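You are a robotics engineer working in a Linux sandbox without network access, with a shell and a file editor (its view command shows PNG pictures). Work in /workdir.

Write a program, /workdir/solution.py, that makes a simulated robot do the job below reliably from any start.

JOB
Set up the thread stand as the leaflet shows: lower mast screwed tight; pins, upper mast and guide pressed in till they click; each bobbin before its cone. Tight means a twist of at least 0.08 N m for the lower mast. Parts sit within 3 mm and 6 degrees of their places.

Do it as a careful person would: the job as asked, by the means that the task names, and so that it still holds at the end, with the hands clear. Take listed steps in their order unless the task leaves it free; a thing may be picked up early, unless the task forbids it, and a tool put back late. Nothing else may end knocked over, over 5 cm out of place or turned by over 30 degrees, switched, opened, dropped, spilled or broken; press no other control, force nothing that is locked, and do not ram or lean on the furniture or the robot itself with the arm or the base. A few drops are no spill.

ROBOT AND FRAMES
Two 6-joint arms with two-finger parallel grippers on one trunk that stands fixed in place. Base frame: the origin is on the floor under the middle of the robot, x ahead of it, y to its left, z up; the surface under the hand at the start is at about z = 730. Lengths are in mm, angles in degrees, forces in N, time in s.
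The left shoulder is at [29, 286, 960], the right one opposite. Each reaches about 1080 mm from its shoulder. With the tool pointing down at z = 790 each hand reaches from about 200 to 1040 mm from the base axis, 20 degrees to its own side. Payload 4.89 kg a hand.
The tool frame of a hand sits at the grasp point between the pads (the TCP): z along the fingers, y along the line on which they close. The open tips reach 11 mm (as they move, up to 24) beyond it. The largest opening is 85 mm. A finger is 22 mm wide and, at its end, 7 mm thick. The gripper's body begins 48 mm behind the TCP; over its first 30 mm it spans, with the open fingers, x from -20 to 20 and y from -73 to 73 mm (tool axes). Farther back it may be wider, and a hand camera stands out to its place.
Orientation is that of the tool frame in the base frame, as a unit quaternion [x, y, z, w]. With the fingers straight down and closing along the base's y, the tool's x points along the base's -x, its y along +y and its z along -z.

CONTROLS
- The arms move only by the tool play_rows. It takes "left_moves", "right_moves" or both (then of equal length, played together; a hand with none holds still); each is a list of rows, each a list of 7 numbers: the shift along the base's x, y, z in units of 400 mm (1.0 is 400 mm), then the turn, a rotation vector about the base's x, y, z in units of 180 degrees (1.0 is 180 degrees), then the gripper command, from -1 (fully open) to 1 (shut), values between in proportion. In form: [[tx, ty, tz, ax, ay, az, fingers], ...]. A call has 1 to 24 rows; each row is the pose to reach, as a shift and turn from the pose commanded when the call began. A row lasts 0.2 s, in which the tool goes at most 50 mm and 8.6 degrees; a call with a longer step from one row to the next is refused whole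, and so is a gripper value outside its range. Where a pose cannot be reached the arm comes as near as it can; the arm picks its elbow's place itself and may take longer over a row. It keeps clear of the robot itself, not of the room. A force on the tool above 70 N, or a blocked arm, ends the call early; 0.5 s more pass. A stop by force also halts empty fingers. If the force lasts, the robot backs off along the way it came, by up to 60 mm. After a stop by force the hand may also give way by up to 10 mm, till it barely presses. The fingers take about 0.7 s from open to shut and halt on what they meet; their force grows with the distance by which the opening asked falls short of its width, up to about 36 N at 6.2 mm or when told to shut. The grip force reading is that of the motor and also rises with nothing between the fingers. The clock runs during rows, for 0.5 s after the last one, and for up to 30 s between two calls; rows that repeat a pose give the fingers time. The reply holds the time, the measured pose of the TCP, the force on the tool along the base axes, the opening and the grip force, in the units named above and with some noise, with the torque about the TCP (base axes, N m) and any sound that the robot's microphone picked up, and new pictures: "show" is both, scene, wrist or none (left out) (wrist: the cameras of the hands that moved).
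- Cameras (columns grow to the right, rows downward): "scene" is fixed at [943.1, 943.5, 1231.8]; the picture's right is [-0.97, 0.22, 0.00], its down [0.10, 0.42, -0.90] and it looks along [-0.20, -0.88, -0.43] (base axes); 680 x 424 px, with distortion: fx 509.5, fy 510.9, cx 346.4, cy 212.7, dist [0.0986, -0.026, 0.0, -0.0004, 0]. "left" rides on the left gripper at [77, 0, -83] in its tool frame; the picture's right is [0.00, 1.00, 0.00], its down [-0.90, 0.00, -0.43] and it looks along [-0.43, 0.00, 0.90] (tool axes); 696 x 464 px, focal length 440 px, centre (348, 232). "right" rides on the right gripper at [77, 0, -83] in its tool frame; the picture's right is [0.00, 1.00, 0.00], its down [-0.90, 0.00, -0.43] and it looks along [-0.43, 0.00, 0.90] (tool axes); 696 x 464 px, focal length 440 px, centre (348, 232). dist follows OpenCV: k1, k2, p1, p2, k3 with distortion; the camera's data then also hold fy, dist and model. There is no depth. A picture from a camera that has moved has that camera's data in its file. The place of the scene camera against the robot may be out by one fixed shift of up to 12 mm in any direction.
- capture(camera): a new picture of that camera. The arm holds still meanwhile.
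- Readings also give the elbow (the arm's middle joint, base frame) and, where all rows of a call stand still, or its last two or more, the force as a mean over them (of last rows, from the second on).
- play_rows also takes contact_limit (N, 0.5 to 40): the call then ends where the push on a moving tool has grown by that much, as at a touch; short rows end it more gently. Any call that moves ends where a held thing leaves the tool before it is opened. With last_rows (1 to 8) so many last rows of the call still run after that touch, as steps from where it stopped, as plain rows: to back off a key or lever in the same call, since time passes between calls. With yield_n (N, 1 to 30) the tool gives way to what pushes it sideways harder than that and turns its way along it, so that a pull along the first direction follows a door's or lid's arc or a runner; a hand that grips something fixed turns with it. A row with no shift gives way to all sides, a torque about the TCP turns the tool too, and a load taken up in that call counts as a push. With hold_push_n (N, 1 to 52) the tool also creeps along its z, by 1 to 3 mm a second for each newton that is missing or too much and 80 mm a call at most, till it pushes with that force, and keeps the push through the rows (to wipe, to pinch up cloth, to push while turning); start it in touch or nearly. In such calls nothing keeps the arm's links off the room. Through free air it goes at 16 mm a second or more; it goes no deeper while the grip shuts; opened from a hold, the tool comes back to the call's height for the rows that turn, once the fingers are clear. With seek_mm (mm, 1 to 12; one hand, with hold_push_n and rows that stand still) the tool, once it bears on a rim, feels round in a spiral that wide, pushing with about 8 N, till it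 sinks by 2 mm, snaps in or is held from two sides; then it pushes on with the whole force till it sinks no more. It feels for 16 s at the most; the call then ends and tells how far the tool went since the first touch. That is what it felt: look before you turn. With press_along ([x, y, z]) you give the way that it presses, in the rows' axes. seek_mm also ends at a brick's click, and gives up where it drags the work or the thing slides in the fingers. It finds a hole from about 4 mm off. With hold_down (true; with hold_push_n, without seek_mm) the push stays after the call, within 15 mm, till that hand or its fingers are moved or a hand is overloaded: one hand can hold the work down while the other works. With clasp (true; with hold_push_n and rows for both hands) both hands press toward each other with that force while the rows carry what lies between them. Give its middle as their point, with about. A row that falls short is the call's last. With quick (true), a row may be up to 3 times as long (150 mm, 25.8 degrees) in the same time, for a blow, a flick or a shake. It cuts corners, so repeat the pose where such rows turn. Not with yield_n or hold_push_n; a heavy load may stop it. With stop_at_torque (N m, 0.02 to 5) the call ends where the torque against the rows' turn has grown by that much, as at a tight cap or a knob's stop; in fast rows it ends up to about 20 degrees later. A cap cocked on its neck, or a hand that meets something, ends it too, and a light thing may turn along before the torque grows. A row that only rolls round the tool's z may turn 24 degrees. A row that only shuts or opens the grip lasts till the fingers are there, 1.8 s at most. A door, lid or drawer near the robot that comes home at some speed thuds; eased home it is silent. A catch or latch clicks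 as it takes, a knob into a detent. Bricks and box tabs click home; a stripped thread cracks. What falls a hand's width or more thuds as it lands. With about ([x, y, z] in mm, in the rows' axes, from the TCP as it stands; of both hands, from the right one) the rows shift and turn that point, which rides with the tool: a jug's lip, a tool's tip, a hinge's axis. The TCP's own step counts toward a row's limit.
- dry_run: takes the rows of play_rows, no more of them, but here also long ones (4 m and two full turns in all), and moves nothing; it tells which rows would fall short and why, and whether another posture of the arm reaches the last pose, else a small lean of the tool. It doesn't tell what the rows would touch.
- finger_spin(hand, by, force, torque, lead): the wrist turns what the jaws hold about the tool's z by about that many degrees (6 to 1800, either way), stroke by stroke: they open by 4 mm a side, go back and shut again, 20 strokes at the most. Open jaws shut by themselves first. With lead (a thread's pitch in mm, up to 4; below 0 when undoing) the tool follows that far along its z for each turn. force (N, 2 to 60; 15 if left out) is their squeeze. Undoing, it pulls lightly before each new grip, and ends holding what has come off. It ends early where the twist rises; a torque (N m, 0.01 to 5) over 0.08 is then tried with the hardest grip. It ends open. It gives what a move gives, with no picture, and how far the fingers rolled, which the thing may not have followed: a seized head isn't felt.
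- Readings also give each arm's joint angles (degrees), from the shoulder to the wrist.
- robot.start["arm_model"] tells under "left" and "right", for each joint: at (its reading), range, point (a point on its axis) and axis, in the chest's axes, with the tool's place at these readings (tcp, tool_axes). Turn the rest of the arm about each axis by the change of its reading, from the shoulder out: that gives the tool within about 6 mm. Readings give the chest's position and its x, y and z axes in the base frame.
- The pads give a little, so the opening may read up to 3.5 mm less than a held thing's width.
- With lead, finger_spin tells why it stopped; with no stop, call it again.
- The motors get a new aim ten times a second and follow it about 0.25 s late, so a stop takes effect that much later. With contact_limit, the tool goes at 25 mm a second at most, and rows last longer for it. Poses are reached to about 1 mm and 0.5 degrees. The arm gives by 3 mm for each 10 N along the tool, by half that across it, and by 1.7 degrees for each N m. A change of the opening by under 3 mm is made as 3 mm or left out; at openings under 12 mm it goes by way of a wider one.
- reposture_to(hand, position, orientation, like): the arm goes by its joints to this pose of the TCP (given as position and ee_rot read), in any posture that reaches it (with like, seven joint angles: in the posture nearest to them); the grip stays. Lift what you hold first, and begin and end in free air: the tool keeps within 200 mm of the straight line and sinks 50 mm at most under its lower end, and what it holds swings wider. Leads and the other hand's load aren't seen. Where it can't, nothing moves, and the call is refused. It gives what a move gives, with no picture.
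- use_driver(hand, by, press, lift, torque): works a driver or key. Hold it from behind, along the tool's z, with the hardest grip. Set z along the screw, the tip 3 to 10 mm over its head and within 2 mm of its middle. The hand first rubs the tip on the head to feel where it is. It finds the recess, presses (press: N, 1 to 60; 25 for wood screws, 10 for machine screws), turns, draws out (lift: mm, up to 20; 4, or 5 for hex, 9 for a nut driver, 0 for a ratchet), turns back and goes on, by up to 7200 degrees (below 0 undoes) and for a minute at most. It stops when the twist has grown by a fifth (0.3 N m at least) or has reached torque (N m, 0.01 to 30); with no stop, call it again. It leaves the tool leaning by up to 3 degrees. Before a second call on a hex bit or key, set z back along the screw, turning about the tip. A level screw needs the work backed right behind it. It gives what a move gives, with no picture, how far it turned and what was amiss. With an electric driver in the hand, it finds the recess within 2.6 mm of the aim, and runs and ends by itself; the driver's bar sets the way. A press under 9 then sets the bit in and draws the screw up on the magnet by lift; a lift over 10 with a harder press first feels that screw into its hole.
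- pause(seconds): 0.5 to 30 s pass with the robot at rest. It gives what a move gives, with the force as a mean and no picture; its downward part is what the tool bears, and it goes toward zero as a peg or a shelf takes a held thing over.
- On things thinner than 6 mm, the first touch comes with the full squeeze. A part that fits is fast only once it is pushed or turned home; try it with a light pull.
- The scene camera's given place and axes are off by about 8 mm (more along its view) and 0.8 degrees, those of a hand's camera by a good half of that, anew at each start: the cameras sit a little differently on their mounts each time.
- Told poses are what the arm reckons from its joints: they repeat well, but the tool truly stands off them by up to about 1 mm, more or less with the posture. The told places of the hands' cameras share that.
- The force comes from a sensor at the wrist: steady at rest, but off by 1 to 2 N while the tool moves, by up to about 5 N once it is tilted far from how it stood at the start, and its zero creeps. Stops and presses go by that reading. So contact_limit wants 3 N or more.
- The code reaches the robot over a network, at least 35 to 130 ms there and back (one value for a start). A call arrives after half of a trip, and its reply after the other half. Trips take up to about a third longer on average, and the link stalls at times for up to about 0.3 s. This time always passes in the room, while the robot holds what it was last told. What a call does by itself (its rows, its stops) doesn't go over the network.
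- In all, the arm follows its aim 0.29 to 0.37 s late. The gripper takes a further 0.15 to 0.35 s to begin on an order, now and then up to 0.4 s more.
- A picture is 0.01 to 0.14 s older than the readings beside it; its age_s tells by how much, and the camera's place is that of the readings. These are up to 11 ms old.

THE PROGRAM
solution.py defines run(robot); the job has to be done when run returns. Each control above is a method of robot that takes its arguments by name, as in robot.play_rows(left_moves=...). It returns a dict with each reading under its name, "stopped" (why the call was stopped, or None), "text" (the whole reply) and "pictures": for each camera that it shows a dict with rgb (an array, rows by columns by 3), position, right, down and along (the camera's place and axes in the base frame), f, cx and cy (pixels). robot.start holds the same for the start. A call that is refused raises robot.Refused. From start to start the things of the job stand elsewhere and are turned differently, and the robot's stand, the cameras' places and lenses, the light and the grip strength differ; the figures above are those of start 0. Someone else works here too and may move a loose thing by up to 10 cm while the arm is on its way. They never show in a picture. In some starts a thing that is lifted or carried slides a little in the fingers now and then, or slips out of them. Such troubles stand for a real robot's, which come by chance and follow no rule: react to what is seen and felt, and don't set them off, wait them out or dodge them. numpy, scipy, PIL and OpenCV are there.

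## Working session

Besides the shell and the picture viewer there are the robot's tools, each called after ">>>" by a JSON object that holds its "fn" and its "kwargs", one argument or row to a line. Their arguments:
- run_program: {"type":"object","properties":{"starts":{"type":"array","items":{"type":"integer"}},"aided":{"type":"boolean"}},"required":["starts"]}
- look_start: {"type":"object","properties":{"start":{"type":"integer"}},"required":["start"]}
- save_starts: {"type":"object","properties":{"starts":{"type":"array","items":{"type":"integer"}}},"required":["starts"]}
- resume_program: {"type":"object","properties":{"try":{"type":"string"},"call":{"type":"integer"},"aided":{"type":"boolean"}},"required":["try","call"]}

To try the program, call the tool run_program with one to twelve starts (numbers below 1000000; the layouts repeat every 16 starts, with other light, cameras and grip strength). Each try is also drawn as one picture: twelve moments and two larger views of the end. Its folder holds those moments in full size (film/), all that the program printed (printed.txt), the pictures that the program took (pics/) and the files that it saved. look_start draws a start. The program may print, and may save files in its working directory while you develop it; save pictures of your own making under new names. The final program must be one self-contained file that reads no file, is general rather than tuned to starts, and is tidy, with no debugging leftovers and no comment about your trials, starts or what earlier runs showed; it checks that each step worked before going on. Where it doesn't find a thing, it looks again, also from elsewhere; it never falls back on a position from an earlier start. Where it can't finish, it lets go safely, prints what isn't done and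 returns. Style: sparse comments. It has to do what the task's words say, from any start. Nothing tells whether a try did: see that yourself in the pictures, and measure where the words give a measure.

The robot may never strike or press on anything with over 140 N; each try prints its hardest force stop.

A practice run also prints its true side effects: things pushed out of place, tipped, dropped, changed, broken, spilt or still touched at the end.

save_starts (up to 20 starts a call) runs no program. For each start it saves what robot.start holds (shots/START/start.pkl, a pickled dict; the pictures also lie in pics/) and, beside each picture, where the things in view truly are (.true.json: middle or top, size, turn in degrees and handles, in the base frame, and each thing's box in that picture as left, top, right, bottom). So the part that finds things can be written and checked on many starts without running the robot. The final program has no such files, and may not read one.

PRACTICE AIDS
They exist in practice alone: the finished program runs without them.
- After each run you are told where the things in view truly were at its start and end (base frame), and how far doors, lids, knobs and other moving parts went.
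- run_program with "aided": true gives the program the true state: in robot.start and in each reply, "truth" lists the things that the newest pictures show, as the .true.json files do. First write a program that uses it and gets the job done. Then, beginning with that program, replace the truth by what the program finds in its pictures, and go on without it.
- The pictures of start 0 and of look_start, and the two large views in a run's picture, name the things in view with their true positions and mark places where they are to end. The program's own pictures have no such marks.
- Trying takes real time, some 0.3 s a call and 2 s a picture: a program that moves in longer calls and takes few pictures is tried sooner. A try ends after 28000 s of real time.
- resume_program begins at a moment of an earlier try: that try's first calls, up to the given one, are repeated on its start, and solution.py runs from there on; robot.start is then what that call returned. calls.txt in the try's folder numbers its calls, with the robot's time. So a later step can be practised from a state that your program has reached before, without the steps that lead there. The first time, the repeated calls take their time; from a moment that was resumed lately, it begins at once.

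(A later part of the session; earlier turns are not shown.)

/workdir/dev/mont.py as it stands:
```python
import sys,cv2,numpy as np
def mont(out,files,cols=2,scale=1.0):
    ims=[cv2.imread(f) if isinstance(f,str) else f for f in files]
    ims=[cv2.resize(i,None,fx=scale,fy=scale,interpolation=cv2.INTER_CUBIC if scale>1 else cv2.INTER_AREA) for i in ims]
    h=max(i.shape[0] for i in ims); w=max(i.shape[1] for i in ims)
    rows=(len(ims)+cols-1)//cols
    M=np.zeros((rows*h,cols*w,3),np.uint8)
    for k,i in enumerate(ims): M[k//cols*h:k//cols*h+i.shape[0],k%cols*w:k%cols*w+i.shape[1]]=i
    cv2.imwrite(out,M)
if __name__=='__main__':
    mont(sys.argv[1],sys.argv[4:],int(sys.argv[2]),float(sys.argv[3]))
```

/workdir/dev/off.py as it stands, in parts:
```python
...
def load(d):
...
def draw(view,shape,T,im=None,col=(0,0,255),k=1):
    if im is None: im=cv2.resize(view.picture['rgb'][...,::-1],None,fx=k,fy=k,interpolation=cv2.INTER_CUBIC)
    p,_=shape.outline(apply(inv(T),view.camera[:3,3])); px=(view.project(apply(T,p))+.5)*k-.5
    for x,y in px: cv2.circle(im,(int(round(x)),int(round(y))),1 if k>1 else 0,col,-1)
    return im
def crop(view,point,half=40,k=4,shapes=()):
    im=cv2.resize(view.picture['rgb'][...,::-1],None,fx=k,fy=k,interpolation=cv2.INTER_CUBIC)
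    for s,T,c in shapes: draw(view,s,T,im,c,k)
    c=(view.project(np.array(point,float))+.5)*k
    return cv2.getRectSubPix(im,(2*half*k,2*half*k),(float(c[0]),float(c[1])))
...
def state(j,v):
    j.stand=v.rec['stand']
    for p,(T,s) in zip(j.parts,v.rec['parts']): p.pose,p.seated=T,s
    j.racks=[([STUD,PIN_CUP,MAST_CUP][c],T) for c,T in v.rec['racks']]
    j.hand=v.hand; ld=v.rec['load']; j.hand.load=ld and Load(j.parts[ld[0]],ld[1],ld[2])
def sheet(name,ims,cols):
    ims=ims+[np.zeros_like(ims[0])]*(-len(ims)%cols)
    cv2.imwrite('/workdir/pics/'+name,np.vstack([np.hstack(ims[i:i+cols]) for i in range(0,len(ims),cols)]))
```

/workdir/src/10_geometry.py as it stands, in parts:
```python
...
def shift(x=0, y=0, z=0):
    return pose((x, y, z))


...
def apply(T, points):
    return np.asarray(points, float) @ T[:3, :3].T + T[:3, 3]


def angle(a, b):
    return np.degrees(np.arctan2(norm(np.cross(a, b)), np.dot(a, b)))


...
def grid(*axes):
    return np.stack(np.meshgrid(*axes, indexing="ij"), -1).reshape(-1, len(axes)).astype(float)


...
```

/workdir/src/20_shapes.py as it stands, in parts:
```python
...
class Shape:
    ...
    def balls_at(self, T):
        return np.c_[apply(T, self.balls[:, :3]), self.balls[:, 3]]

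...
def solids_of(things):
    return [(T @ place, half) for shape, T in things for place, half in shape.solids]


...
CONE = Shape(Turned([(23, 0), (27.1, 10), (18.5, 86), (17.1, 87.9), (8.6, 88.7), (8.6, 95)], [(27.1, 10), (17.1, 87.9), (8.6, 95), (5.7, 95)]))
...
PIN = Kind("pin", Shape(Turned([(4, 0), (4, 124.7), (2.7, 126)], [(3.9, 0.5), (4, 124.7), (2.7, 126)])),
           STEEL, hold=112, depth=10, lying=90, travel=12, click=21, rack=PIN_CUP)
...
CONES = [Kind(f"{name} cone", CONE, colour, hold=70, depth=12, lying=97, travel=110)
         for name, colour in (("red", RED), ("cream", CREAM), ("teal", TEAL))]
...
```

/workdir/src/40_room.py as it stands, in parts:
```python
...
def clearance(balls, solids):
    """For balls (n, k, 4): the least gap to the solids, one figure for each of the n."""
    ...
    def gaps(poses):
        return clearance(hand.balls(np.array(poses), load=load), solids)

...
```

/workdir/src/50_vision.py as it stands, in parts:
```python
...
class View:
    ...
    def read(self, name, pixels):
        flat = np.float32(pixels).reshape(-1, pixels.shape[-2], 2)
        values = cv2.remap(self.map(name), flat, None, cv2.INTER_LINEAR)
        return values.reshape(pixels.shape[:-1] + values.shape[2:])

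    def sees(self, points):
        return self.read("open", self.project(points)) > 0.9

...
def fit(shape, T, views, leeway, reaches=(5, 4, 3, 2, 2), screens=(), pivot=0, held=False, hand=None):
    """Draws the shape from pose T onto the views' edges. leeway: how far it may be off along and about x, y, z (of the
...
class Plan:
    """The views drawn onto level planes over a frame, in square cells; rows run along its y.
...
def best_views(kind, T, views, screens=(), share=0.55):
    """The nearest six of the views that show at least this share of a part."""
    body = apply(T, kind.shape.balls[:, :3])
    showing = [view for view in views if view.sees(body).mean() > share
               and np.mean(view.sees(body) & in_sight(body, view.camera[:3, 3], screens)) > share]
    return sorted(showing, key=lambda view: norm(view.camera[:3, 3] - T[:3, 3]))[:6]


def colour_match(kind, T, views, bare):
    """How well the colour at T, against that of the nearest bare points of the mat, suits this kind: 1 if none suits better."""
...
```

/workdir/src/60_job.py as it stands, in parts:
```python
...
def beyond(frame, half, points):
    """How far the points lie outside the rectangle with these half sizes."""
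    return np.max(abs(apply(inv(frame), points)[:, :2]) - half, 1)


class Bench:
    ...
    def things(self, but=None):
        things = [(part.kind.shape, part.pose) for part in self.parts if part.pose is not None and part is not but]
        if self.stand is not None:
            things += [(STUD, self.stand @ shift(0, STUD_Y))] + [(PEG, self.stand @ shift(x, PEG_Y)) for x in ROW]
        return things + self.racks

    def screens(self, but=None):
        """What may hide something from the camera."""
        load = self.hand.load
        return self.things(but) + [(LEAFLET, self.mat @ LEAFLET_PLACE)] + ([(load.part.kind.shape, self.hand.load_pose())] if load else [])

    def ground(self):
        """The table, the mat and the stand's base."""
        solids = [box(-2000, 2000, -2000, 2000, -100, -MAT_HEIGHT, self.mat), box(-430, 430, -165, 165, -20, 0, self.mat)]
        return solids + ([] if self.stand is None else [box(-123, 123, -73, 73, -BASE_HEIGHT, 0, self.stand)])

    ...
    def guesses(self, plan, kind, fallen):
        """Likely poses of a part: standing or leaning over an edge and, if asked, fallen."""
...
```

View /workdir/pics/a.png

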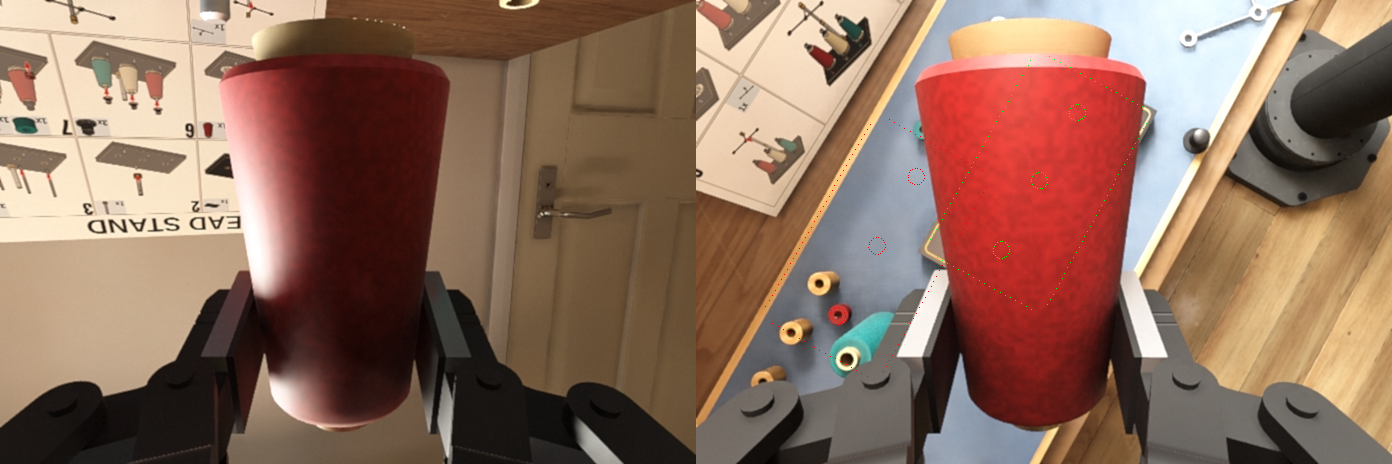

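```bash
cd /workdir; cat > /tmp/a.py <<'E'
exec(open('/workdir/dev/off.py').read())
ims=[]
for d,vs,true in (('114',(29,30,31),(547,840,743)),('120',(29,30,31),(946,107,743))):
    j,V,r=load('runs/031_start'+d); state(j,V[vs[-1]+1])
    for i in vs:
        im=V[i].picture['rgb'][...,::-1].copy()
        for p in j.parts:
            if p.kind is PIN and not p.seated: draw(V[i],PIN.shape,p.pose,im)
        ims.append(im)
sheet('a.png',ims,3)
E
python3 /tmp/a.py
```

```text
(no output)
```

View /workdir/pics/a.png

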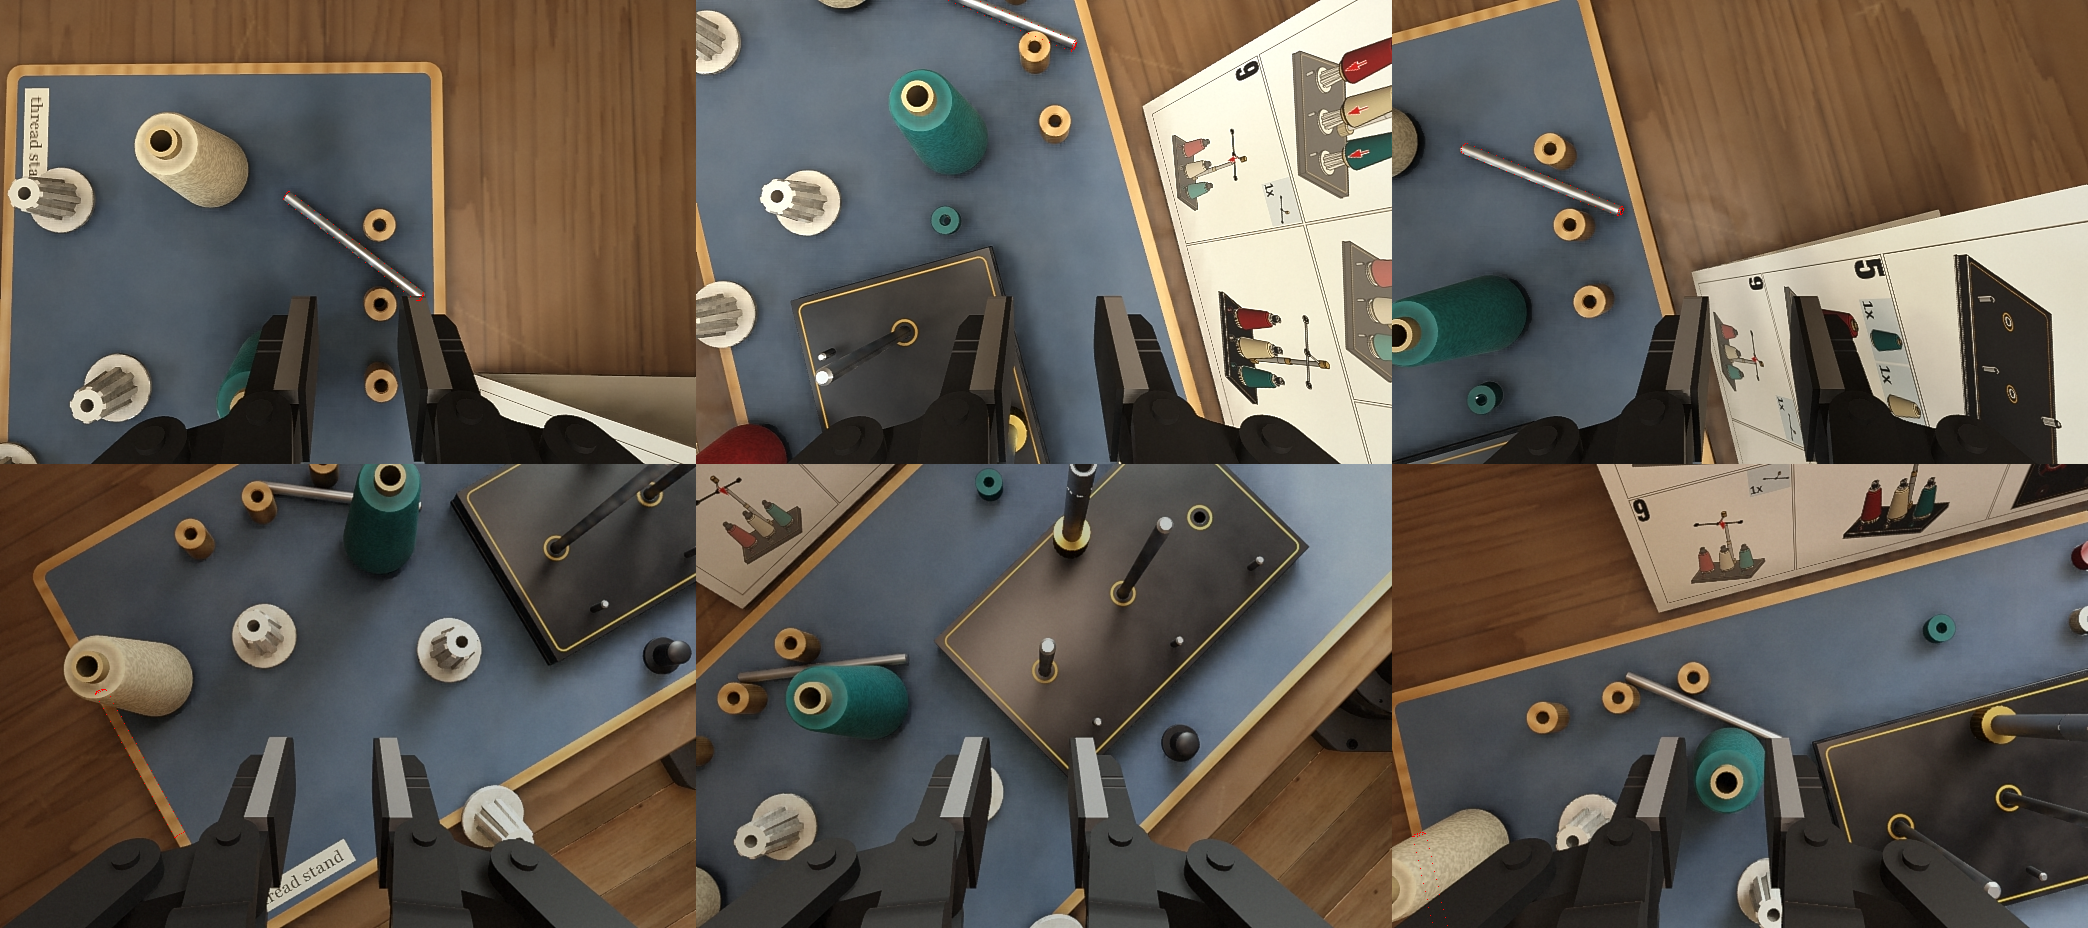

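```bash
cd /workdir; grep -v "^ \[v2[0-9]\|spin" runs/031_start119/printed.txt | head -24 | cut -c1-260; cat > /tmp/a.py <<'E'
exec(open('/workdir/dev/off.py').read())
ims=[]
for d,vs in (('116',(50,62,64)),('119',(48,60,92))):
    j,V,r=load('runs/031_start'+d)
    for i in vs:
        state(j,V[i])
        im=V[i].picture['rgb'][...,::-1].copy()
        for p in j.parts:
            if p.kind is PIN and not p.seated and p.pose is not None: draw(V[i],PIN.shape,p.pose,im)
        ims.append(im)
sheet('a.png',ims,3)
E
python3 /tmp/a.py
```

```text
calib left 14 0.94 [424.4 550.9 754.8] -89.98
mat [ -0.   26.6 -16. ]
plan lower mast left cost 0 tilt 0 tip 70.0 [v14 c32] close 0.85 [-0.   0.3 -0. ] 0.0 grip 13.9/14.0 44N
 [v15 c37]DROPS {16, 1, 7}
 [v16 c39] hand 0.82 0.82 [-0.   0.1  0.1] -0.2   stand 0.92 [-0.2 -0.6 -0. ]  sunk 7.7 [-0.2  0.4]  left 4.4 [2.9, 1.8, -2.9] [v17 c46] close 0.86 [ 0.2  0.3 -0.3] 0.4 grip 13.9/14.0 43N
 [v18 c55] seat 0.86 [-0.7 -0.5  0. ]  OK t 190
plan pin left cost 0 tilt 0 tip 102.0 [v19 c57] close 0.92 [-0.1 -0.4 -0. ] 0.0 grip 7.9/8.0 43N
pin: dropped on purpose
plan pin left cost 0 tilt 60 tip 68.0 [v32 c90] close 0.60 [ 0.2  1.  -2.6] 4.1  !! 94 stopped in row 1 (left hand): the held thing left the tool; the commanded pose is now the measured one
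 grip 0.0/8.0 34N
pin: the fingers didn't close on it
 [v33 c98] [v34 c100] [v35 c102] [v36 c104] [v37 c106] [v38 c108] [v39 c110] [v40 c112] [v41 c114] [v42 c116] [v43 c118]  spot pin 0.78 [-127.  -44.   18.] 94
plan pin left cost 0 tilt 0 tip 102.0 [v44 c121] close 0.91 [-0.   0.2  0.1] 0.0 grip 7.9/8.0 44N
 [v45 c126] [v46 c128] hand 0.85 0.85 [-0.3 -0.1 -0.3] -0.0   stand 0.86 [ 0.   6.9 -0.2]  sunk 6.2 [-0.   0.1]  left 5.8 [-0.5, -0.5, 5.3]  push left -0.9 True [-0.8, -0.5, 1.9] [v47 c134] seat 0.84 [-3.2  0.5 -0. ]  OK t 347
plan pin left cost 0 tilt -90 tip 112.0 [v48 c136] close 0.78 [-6.4  3.6  2.4] 0.9 grip 0.0/8.0 33N
  !! 141 stopped in row 1 (left hand): the held thing left the tool; the commanded pose is now the measured one
pin: the fingers didn't close on it
 [v49 c145] [v50 c147] [v51 c149] [v52 c151] [v53 c153] [v54 c155] [v55 c157] [v56 c159] [v57 c161] [v58 c163] [v59 c165]  spot pin 0.69 [115. -42.  20.] 90
plan pin left cost 0 tilt -90 tip 112.0 [v60 c167] close 0.63 [-1.4 -6.4 -0.1] 0.0 grip 0.0/8.0 34N
pin: the fingers didn't close on it
 [v61 c176] [v62 c178] [v63 c180] [v64 c182] [v65 c184] [v66 c186] [v67 c188] [v68 c190] [v69 c192] [v70 c194] [v71 c196] [v72 c198] [v73 c200] [v74 c202] [v75 c204] [v76 c206] [v77 c208] [v78 c210] [v79 c212]  spot pin 0.63 [-195.  114.   70.] 0
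plan pin left cost 0 tilt 0 tip 102.0 [v80 c215] close 0.53 [-0.1 -0.2  0. ] 0.0 grip 0.0/8.0 34N
pin: the fingers didn't close on it
 [v81 c222] [v82 c224] [v83 c226] [v84 c228] [v85 c230] [v86 c232] [v87 c234] [v88 c236] [v89 c238] [v90 c240] [v91 c242]  spot pin 0.79 [-134.  -12.    9.] 92
```

View /workdir/pics/a.png

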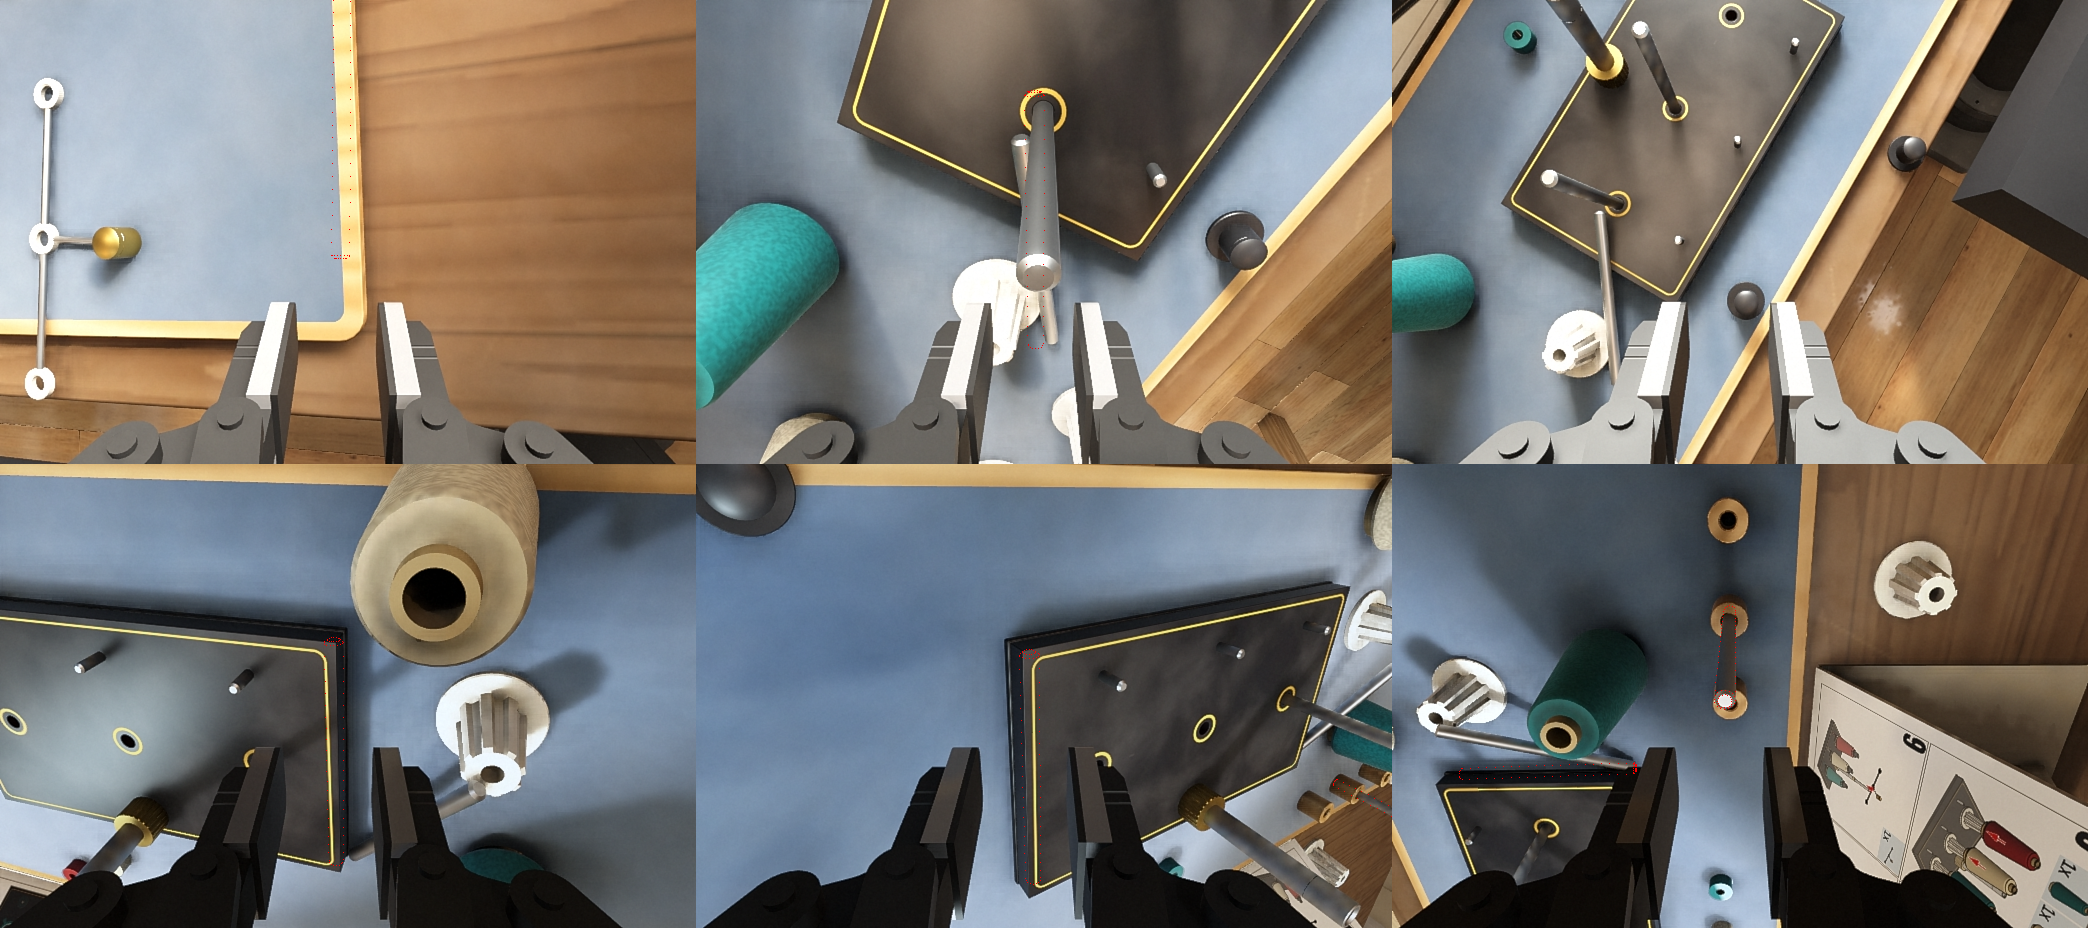

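```bash
cd /workdir; python3 dev/sum.py runs/031_start117 | cut -c1-200 | sed 's/\[v[0-9]* c[0-9]*\] //g'; grep -n "cream cone" runs/031_start117/printed.txt | cut -c1-250 | sed 's/\(\[v[0-9]* c[0-9]*\] \)\{4,\}/... /'; head -12 runs/031_start116/printed.txt | cut -c1-200
```

```text
== runs/031_start117
  close .84 .85 .85 .85 .. .9;  hand .82 .82 .82 .85 .. .88;  stand .92 .93 .95 .95 .. .97;  lean .84 .84 .86 .86 .. .89;  seat .76 .79 .81 .81 .. .88;
  leans .4 .8 .9 2.5 2 1.4 2.1 1.7 .9  seats .4 .4 1.6 1.8 .1 .6 .6 .4 .5 .2 .9 1 .2 .4 .3 .7 .8
  sunk 8.0 | 4.8 | 5.8 | 5.9 | 7.6 | 8.6 | 7.8 | 7.7 | 8.0 | 7.5 | 7.3 | 7.6 | 8.5 | 8.2 | 8.0 | 1.5 8.2 | 8.6
  left 4.1 7.2 -.2 6.2 -.4 6.1 -.2 .3 .2 .7 -.2 .3 .3 -.8 .4 .1 .1 .2 10.8 -.5 3.4 -1.1
  tilt l10 l60 l30 l40 l50 l30 l30 l30 l0 l30 l20 l0 l0 l0 l20 l20 l10 l10 l10 l10  grip ['28', '29'] t ['1225']
    calib left 14 0.95 [761.   88.7 754.5] -134.97
    lower mast: dropped on purpose
      spot lower mast 1.01 [179.  59.  12.] 94
      !! 198 heard: thud
    cream cone: dropped on purpose
     [v71 c23
     [v90 c27
    2 c279] [v1
     [v1
     [v1
      !! 529 heard: thud
    guide: dropped on purpose
      spot guide 0.86 [303. -48.   6.] 0
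    real 2155 s, cpu 252 s
27:plan cream cone left cost 0 tilt 30 tip 59.6 [v52 c191] close 0.93 [-0.  -0.2 -0.1] 0.0 grip 42.8/43.3 29N
28: [v53 c196] DROP cream cone [-320.   49.   97.]
30:cream cone: dropped on purpose
31: ... [v72 c239]cream cone: it is nowhere in sight
32: ... [v91 c277]cream cone: it is nowhere in sight
33: ... [v110 c315]cream cone: it is nowhere i
34: ... [v129 c353]cream cone: it is n
35: ... [v148 c391]cream cone: it is n
36:SKIP the cream cone could not be fitted
calib left 14 0.89 [374.2 600.2 754.2] -90.02
mat [ -1.4  26.4 -15.9]
  spot cone holder 0.72 [-237. -141.   17.] 0
 [v14 c32] [v15 c34] [v16 c36] [v17 c38] [v18 c40] [v19 c42] [v20 c44] [v21 c46]  spot red cone 0.9 [284. 255.  51.] 0
  spot upper mast 0.83 [331.  99.  62.] 0
plan lower mast left cost 0 tilt 0 tip 70.0 [v22 c48] close 0.84 [ 0.2  0.5 -0.2] 0.0 grip 13.9/14.0 28N
 [v23 c53]DROPS {1, 17, 7}
 [v24 c55] hand 0.80 0.80 [-0.2  0.3  0. ] 0.1   stand 0.97 [-0.4 -0.  -0.2]  sunk 7.2 [0.3 0.8]  left 4.0 [-0.2, 0.4, 0.4] [v25 c62] close 0.87 [ 0.1 -0.2  0.3] 0.5 grip 13.9/14.0 28N
  spin 930.0 None [428.7 600.  849.2]
  spin 46.0 the twist at the wrist rose to the torque asked for [428.8 600.5 849.2]
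 [v26 c71] seat 0.85 [1.3 0.  0. ]  OK t 233
plan pin left cost 0 tilt 0 tip 102.0 [v27 c73] close 0.86 [ 0.   0.  -0.2] 0.0 grip 7.9/8.0 28N
```

```bash
cd /workdir; cat > /tmp/a.py <<'E'
exec(open('/workdir/dev/off.py').read())
j,V,r=load('runs/031_start117'); state(j,V[60])
P=np.array([1000,195,762.])
vs=[v for v in V[54:73] if v.sees(P[None])[0]][:6]
sheet('a.png',[crop(v,P,130,2) for v in vs],3)
print(apply(inv(j.mat),P))
E
python3 /tmp/a.py
```

```text
[-241.83   68.95   23.56]
```

View /workdir/pics/a.png

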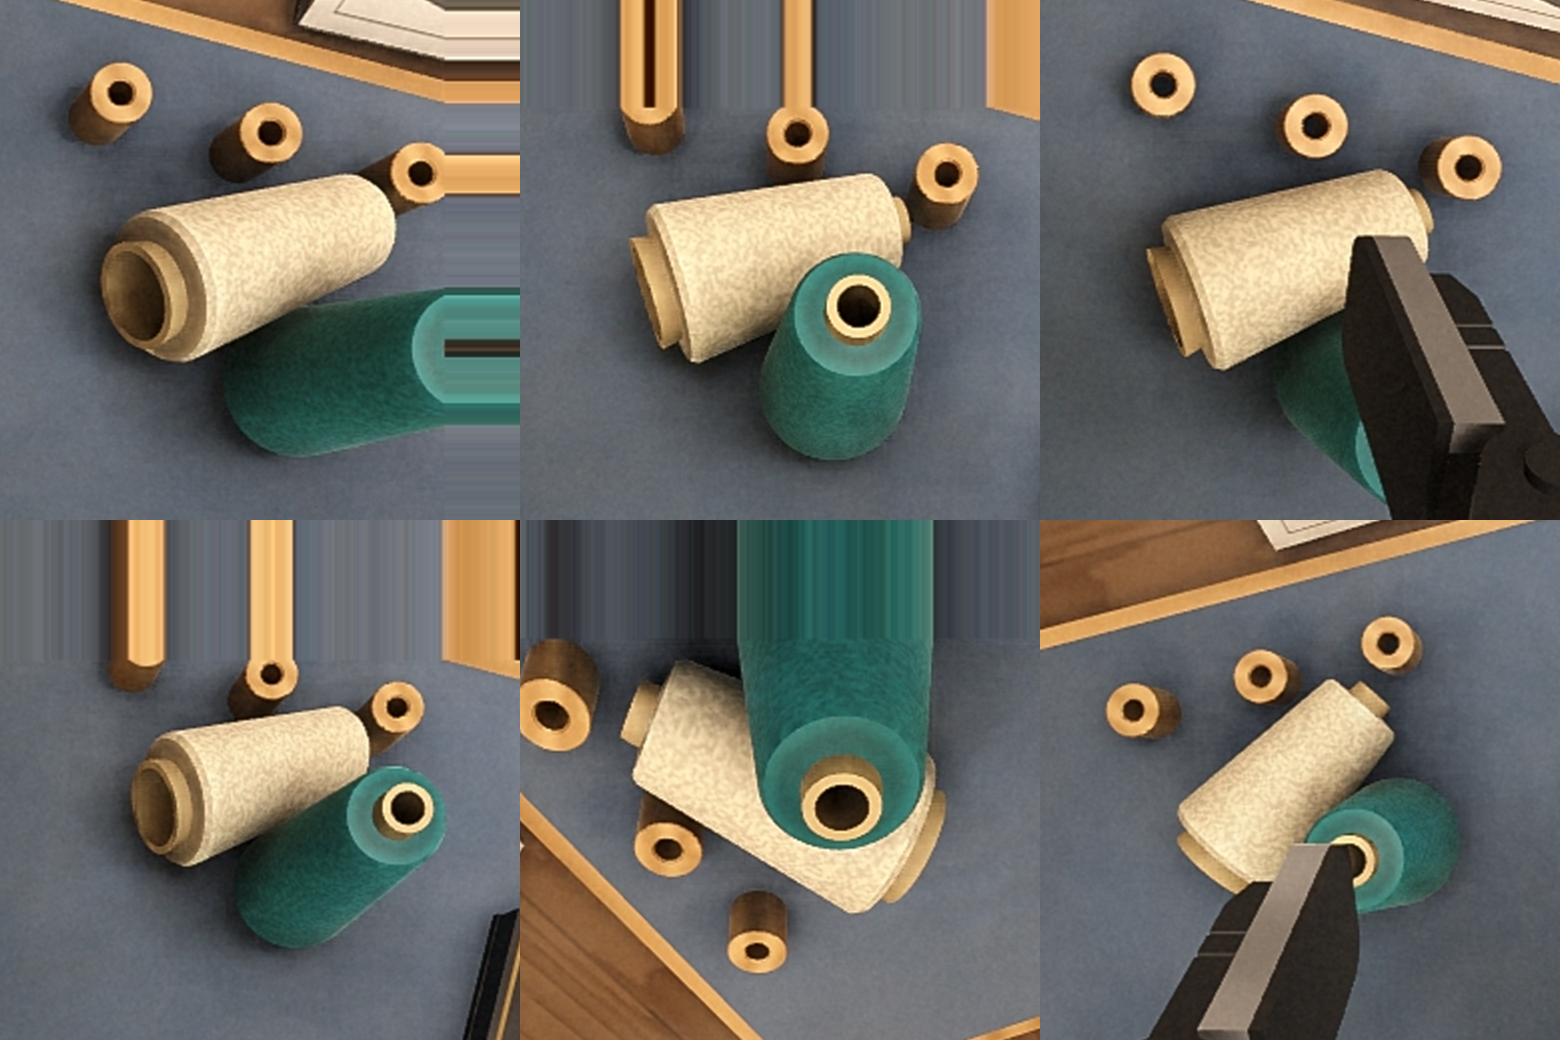

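```bash
cd /workdir; cat > /tmp/a.py <<'E'
exec(open('/workdir/dev/off.py').read())
j,V,r=load('runs/031_start117'); state(j,V[64])
P=np.array([1000,195,762.])
j.first_plan=Plan(V[:14], j.mat @ shift(0, 45), (500, 270), 2)
bare = apply(j.mat, grid(np.arange(-410, 411, 12), np.arange(-145, 146, 12), [0])); bare = bare[beyond(j.stand, (123, 73), bare) > 10]
views=V[54:65]
plan=Plan(views, j.mat @ shift(0, 45), (500, 270), 2, j.first_plan); kind=CONES[1]
ims=[]
for T in j.guesses(plan,kind,True):
    if norm(apply(T,CONE.middle)-P)<30:
        near=best_views(kind,T,views,j.screens()); T2,s=fit(CONE,T,near,(4, 4, 3, 6, 6, 4), (5, 4, 3, 2), j.screens(), kind.shape.middle[2])
        balls=CONE.balls_at(T2)[:,None]; gaps=clearance(balls,solids_of(j.things()))
        print(apply(T,CONE.middle).round(),angle(T[:3,2],Z),len(near),s,apply(T2,CONE.middle).round(),angle(T2[:3,2],Z),colour_match(kind,T2,near,bare),gaps.min(),np.median(gaps),clearance(balls,j.ground()).min())
        ims+=[crop(v,P,100,2,[(CONE,T,(255,0,0)),(CONE,T2,(0,0,255))]) for v in near[:3]]
sheet('a.png',ims[:9],3)
E
python3 /tmp/a.py
```

```text
[1000.  184.  760.] 96.99853410668663 6 0.8816821986218178 [999. 184. 760.] 96.1702662915089 1.0 -4.829573292300875 16.261628315243183 -2.1986842778295905
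[982. 177. 760.] 97.00162808705011 6 0.46452056152937254 [982. 177. 760.] 96.62960806890469 1.0 -11.119688628571176 10.745606809858808 -1.7946176038884936
```

View /workdir/pics/a.png

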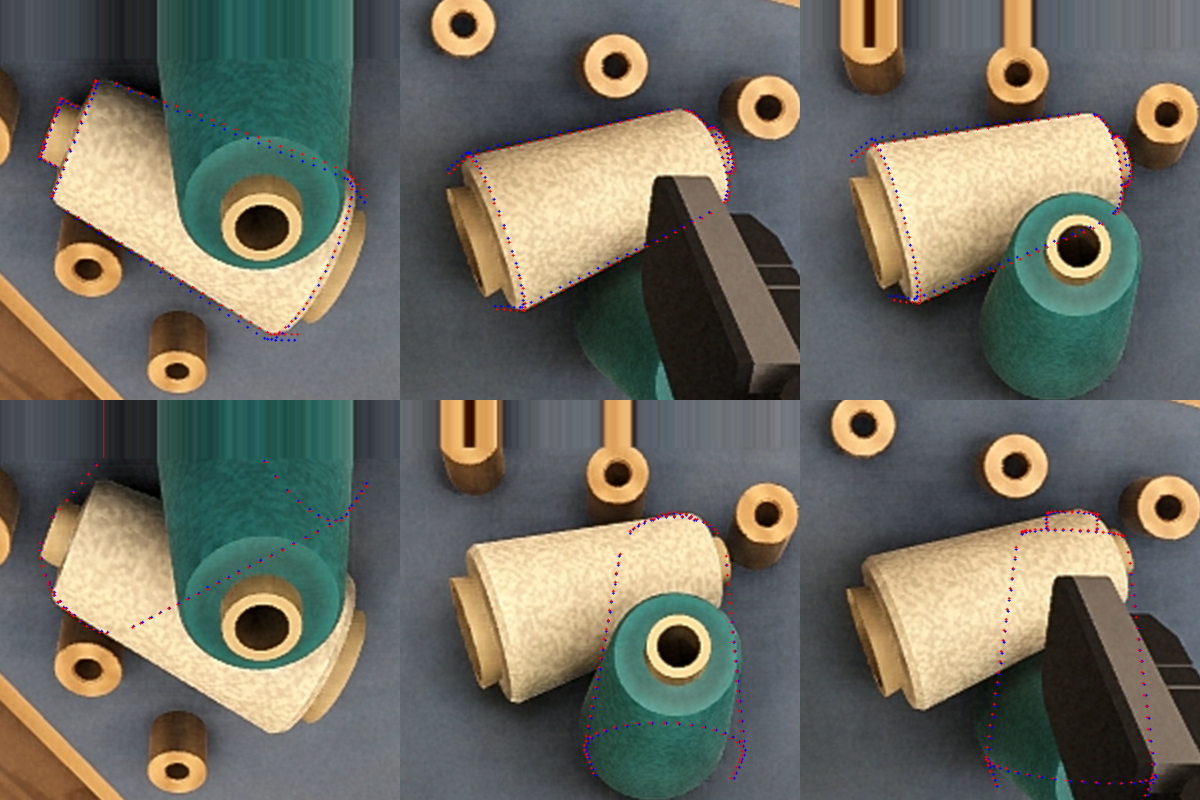

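```bash
cd /workdir; cp -r src /tmp/src_031; cat dev/det.py; cat dev/sets.py | head -40; cat dev/restore.py dev/resume.py; ls dev
```

```text
exec(open('/workdir/dev/sets.py').read())
"""detection against the true places"""
k,n=map(int,sys.argv[1:3])
for name in list(SETS)[k::n]:
    j,V,true=get(name); j.hand.reply['time_s']=0
    if true is None: j.first_plan=Plan(get('018_start56')[1],j.mat@shift(0,45),(500,270),2); j.hand.reply['time_s']=100
    t=time.time(); j.spot(V); out=[]
    if true:
        tr=truth(num(name)); b=[t for t in tr if 'base' in t['name']][0]; off=np.r_[b['centre'][:2],754.7]-j.stand[:3,3]
        for p in j.parts:
            if p.pose is not None:
                key={'pin':'spool pin','cap':'spool cap','lower mast':'lower','upper mast':'upper'}.get(p.kind.name) or p.kind.name.replace(' cone',' thread cone').replace(' bobbin',' wound bobbin')
                c=apply(p.pose,p.kind.shape.top/2*Z)+off
                d=[np.array(t['centre'])-c for t in tr if key in t['name']]
                if d and p.kind is not GUIDE:
                    d=min(d,key=norm)
                    if norm(d)>2.2: out.append('%s %s %.0f'%(p.kind.name,d.round(1),angle(p.pose[:3,2],Z)))
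    print(name,'%.0fs'%(time.time()-t),[p.kind.name for p in j.missing()],out,flush=True)
import resource; print(resource.getrusage(0).ru_maxrss/1024)
"""survey datasets with true poses: SETS -> (name, job, views, true poses)"""
exec(open('/workdir/dev/off.py').read())
L=pickle.load(open('/workdir/dev/layouts.pkl','rb'))
def _make():
    out=[]
    for d in RECS[:-2]+['/workdir/runs/'+x for x in ('011_start0','015_start1','016_start13','017_start49','018_start54','018_start56')]:
        j,V,r=load(d); V=V[:14]; j.hand=V[0].hand
        if 'states' in r and r['states']: j.stand,j.mat=r['states'][0]['stand'],r['states'][0]['mat']
        else:
            if V[0].rec.get('stand') is not None and '010' not in d: j.stand=r['views'][14]['stand']
            recal(j,V); j.mat=fit(MAT_EDGES,j.mat,V,(15,15,.01,.01,.01,3),(24,16,12,8,5,3))[0]
        l=L[num(d)%16]; M=j.stand@inv(l['stand'])
        out.append(dict(name=os.path.basename(d),views=[dict(picture=v.picture,opening=v.opening) for v in V],side=j.hand.side,mount=j.hand.mount,mat=j.mat,stand=j.stand,true=[M@T for T in l['parts']],start=r['start']))
    j,V,r=load('/workdir/runs/019_start56')
    for nm,W in (('019a',V[5:13]),('019b',V[5:21])):
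        out.append(dict(name=nm,views=[dict(picture=v.picture,opening=v.opening) for v in W],side='left',mount=j.hands[0].mount,mat=j.mat,stand=j.stand,true=None,start=r['start']))
    pickle.dump(out,open('/workdir/dev/sets.pkl','wb'))
if not os.path.exists('/workdir/dev/sets.pkl'): _make()
SETS={s['name']:s for s in pickle.load(open('/workdir/dev/sets.pkl','rb'))}
def get(name):
    s=SETS[name]; rb=Rb(); rb.start=s['start']; j=Job(rb); j.mat,j.stand=s['mat'],s['stand']
    j.hand=h=j.hands[s['side']=='right']; h.mount=s['mount']; V=[]
    for v in s['views']: h.opening=v['opening']; V.append(View(v['picture'],h))
    return j,V,s['true']
def show(v,shape,T,half=55,k=4,screens=[],held=False):
    im=cv2.resize(v.picture['rgb'][...,::-1],None,fx=k,fy=k,interpolation=cv2.INTER_CUBIC)
    p,pull,miss,st=match_edges(v,shape,T,2,held,screens)
    q=st*np.exp(-.5*miss**2)
    for (x,y),s in zip((v.project(p)+.5)*k-.5,q): cv2.circle(im,(int(x),int(y)),2,(0,int(255*s),int(255*(1-s))),-1)
    c=(v.project(apply(T,shape.middle))+.5)*k
    im=cv2.getRectSubPix(im,(2*half*k,2*half*k),(float(c[0]),float(c[1]))); cv2.putText(im,'%.2f'%q.mean(),(5,20),0,.7,(255,255,255),2); return im
"""helpers for building resuming solutions"""
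import pickle,base64,subprocess,cv2
def first_views(run):
    r=pickle.load(open('/workdir/runs/'+run+'/rec.pkl','rb'))
    if r.get('first'): return r['first']
    n=next(i for i,v in enumerate(r['views']) if any(T is not None for T,_ in v['parts']))
    return [dict(side=v['side'],opening=v['opening'],picture={**v['picture'],'rgb':cv2.imencode('.jpg',v['picture']['rgb'],[1,98])[1]}) for v in r['views'][:n]]
def build(st,extra='',tails=()):
    open('/tmp/resume_tail.py','w').write('''
import base64 as _b
_ST=_pk.loads(_b.b64decode(%r))
_FIRST.extend(_ST['first'])
def _bearings(self):
    self.mat,self.stand=_ST['mat'],_ST['stand']; self.racks=[([STUD,PIN_CUP,MAST_CUP][c],T) for c,T in _ST['racks']]
    for p,(T,s) in zip(self.parts,_ST['parts']): p.pose,p.seated=T,s
    for h in self.hands:
        h.mount,h.calibrated,h.fingers=_ST['mounts'][h.side],_ST['cal'][h.side],_ST['fingers'][h.side]
        if h.side==_ST['side']: self.hand=h
    V=[]
    for v in _ST['first']:
        w=View({**v['picture'],'rgb':cv2.imdecode(v['picture']['rgb'],1)},self.hands[v['side']=='right']); w.opening=v['opening']; V.append(w)
    self.first_plan=Plan(V,self.mat@shift(0,45),(500,270),2)
Job.get_bearings=_bearings
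_note=Hand.note
def _note2(self,reply,aim=None):
    if self.side+'_opening' not in reply: reply={**_ST['reply'],**{k:v for k,v in reply.items() if k=='pictures'}}
    return _note(self,reply,aim)
Hand.note=_note2
'''%(base64.b64encode(pickle.dumps(st)),)+extra)
    subprocess.check_call(['/workdir/dev/build.sh','dev/rec.py','/tmp/resume_tail.py',*tails])
#!/usr/bin/env python3
"""resume.py RUN STEP [extra tail]: builds solution.py that goes on before step STEP (index into that run's states); prints the call to resume from"""
import sys
from restore import *
run,step=sys.argv[1],int(sys.argv[2]); r=pickle.load(open('/workdir/runs/'+run+'/rec.pkl','rb'))
st=next(s for s in r['states'] if sum(x for _,x in s['parts'])==step)
build({**st,'first':first_views(run),'reply':[o for n,k,o in r['log'][:st['call']] if 'left_position' in o][-1]},tails=sys.argv[3:])
print('resume from call',st['call'],'(+ the calls that run itself repeated)')
build.sh
cal0.py
calls.py
cands.py
cases
cases.py
det.py
det1.py
det2.py
drop.py
e1.py
e2.py
e3.py
ed.py
layouts.pkl
meas.py
mk_drop2.py
mkcases.py
mklay.py
mock.py
mock2.py
mont.py
off.py
opts.py
rec.py
restore.py
resume.py
sets.pkl
sets.py
slip.py
st019.pkl
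sum.py
t_back.py
t_drop.py
t_settle.py
x_photo.py
x_reach.py
x_width.py
xlib.py
```

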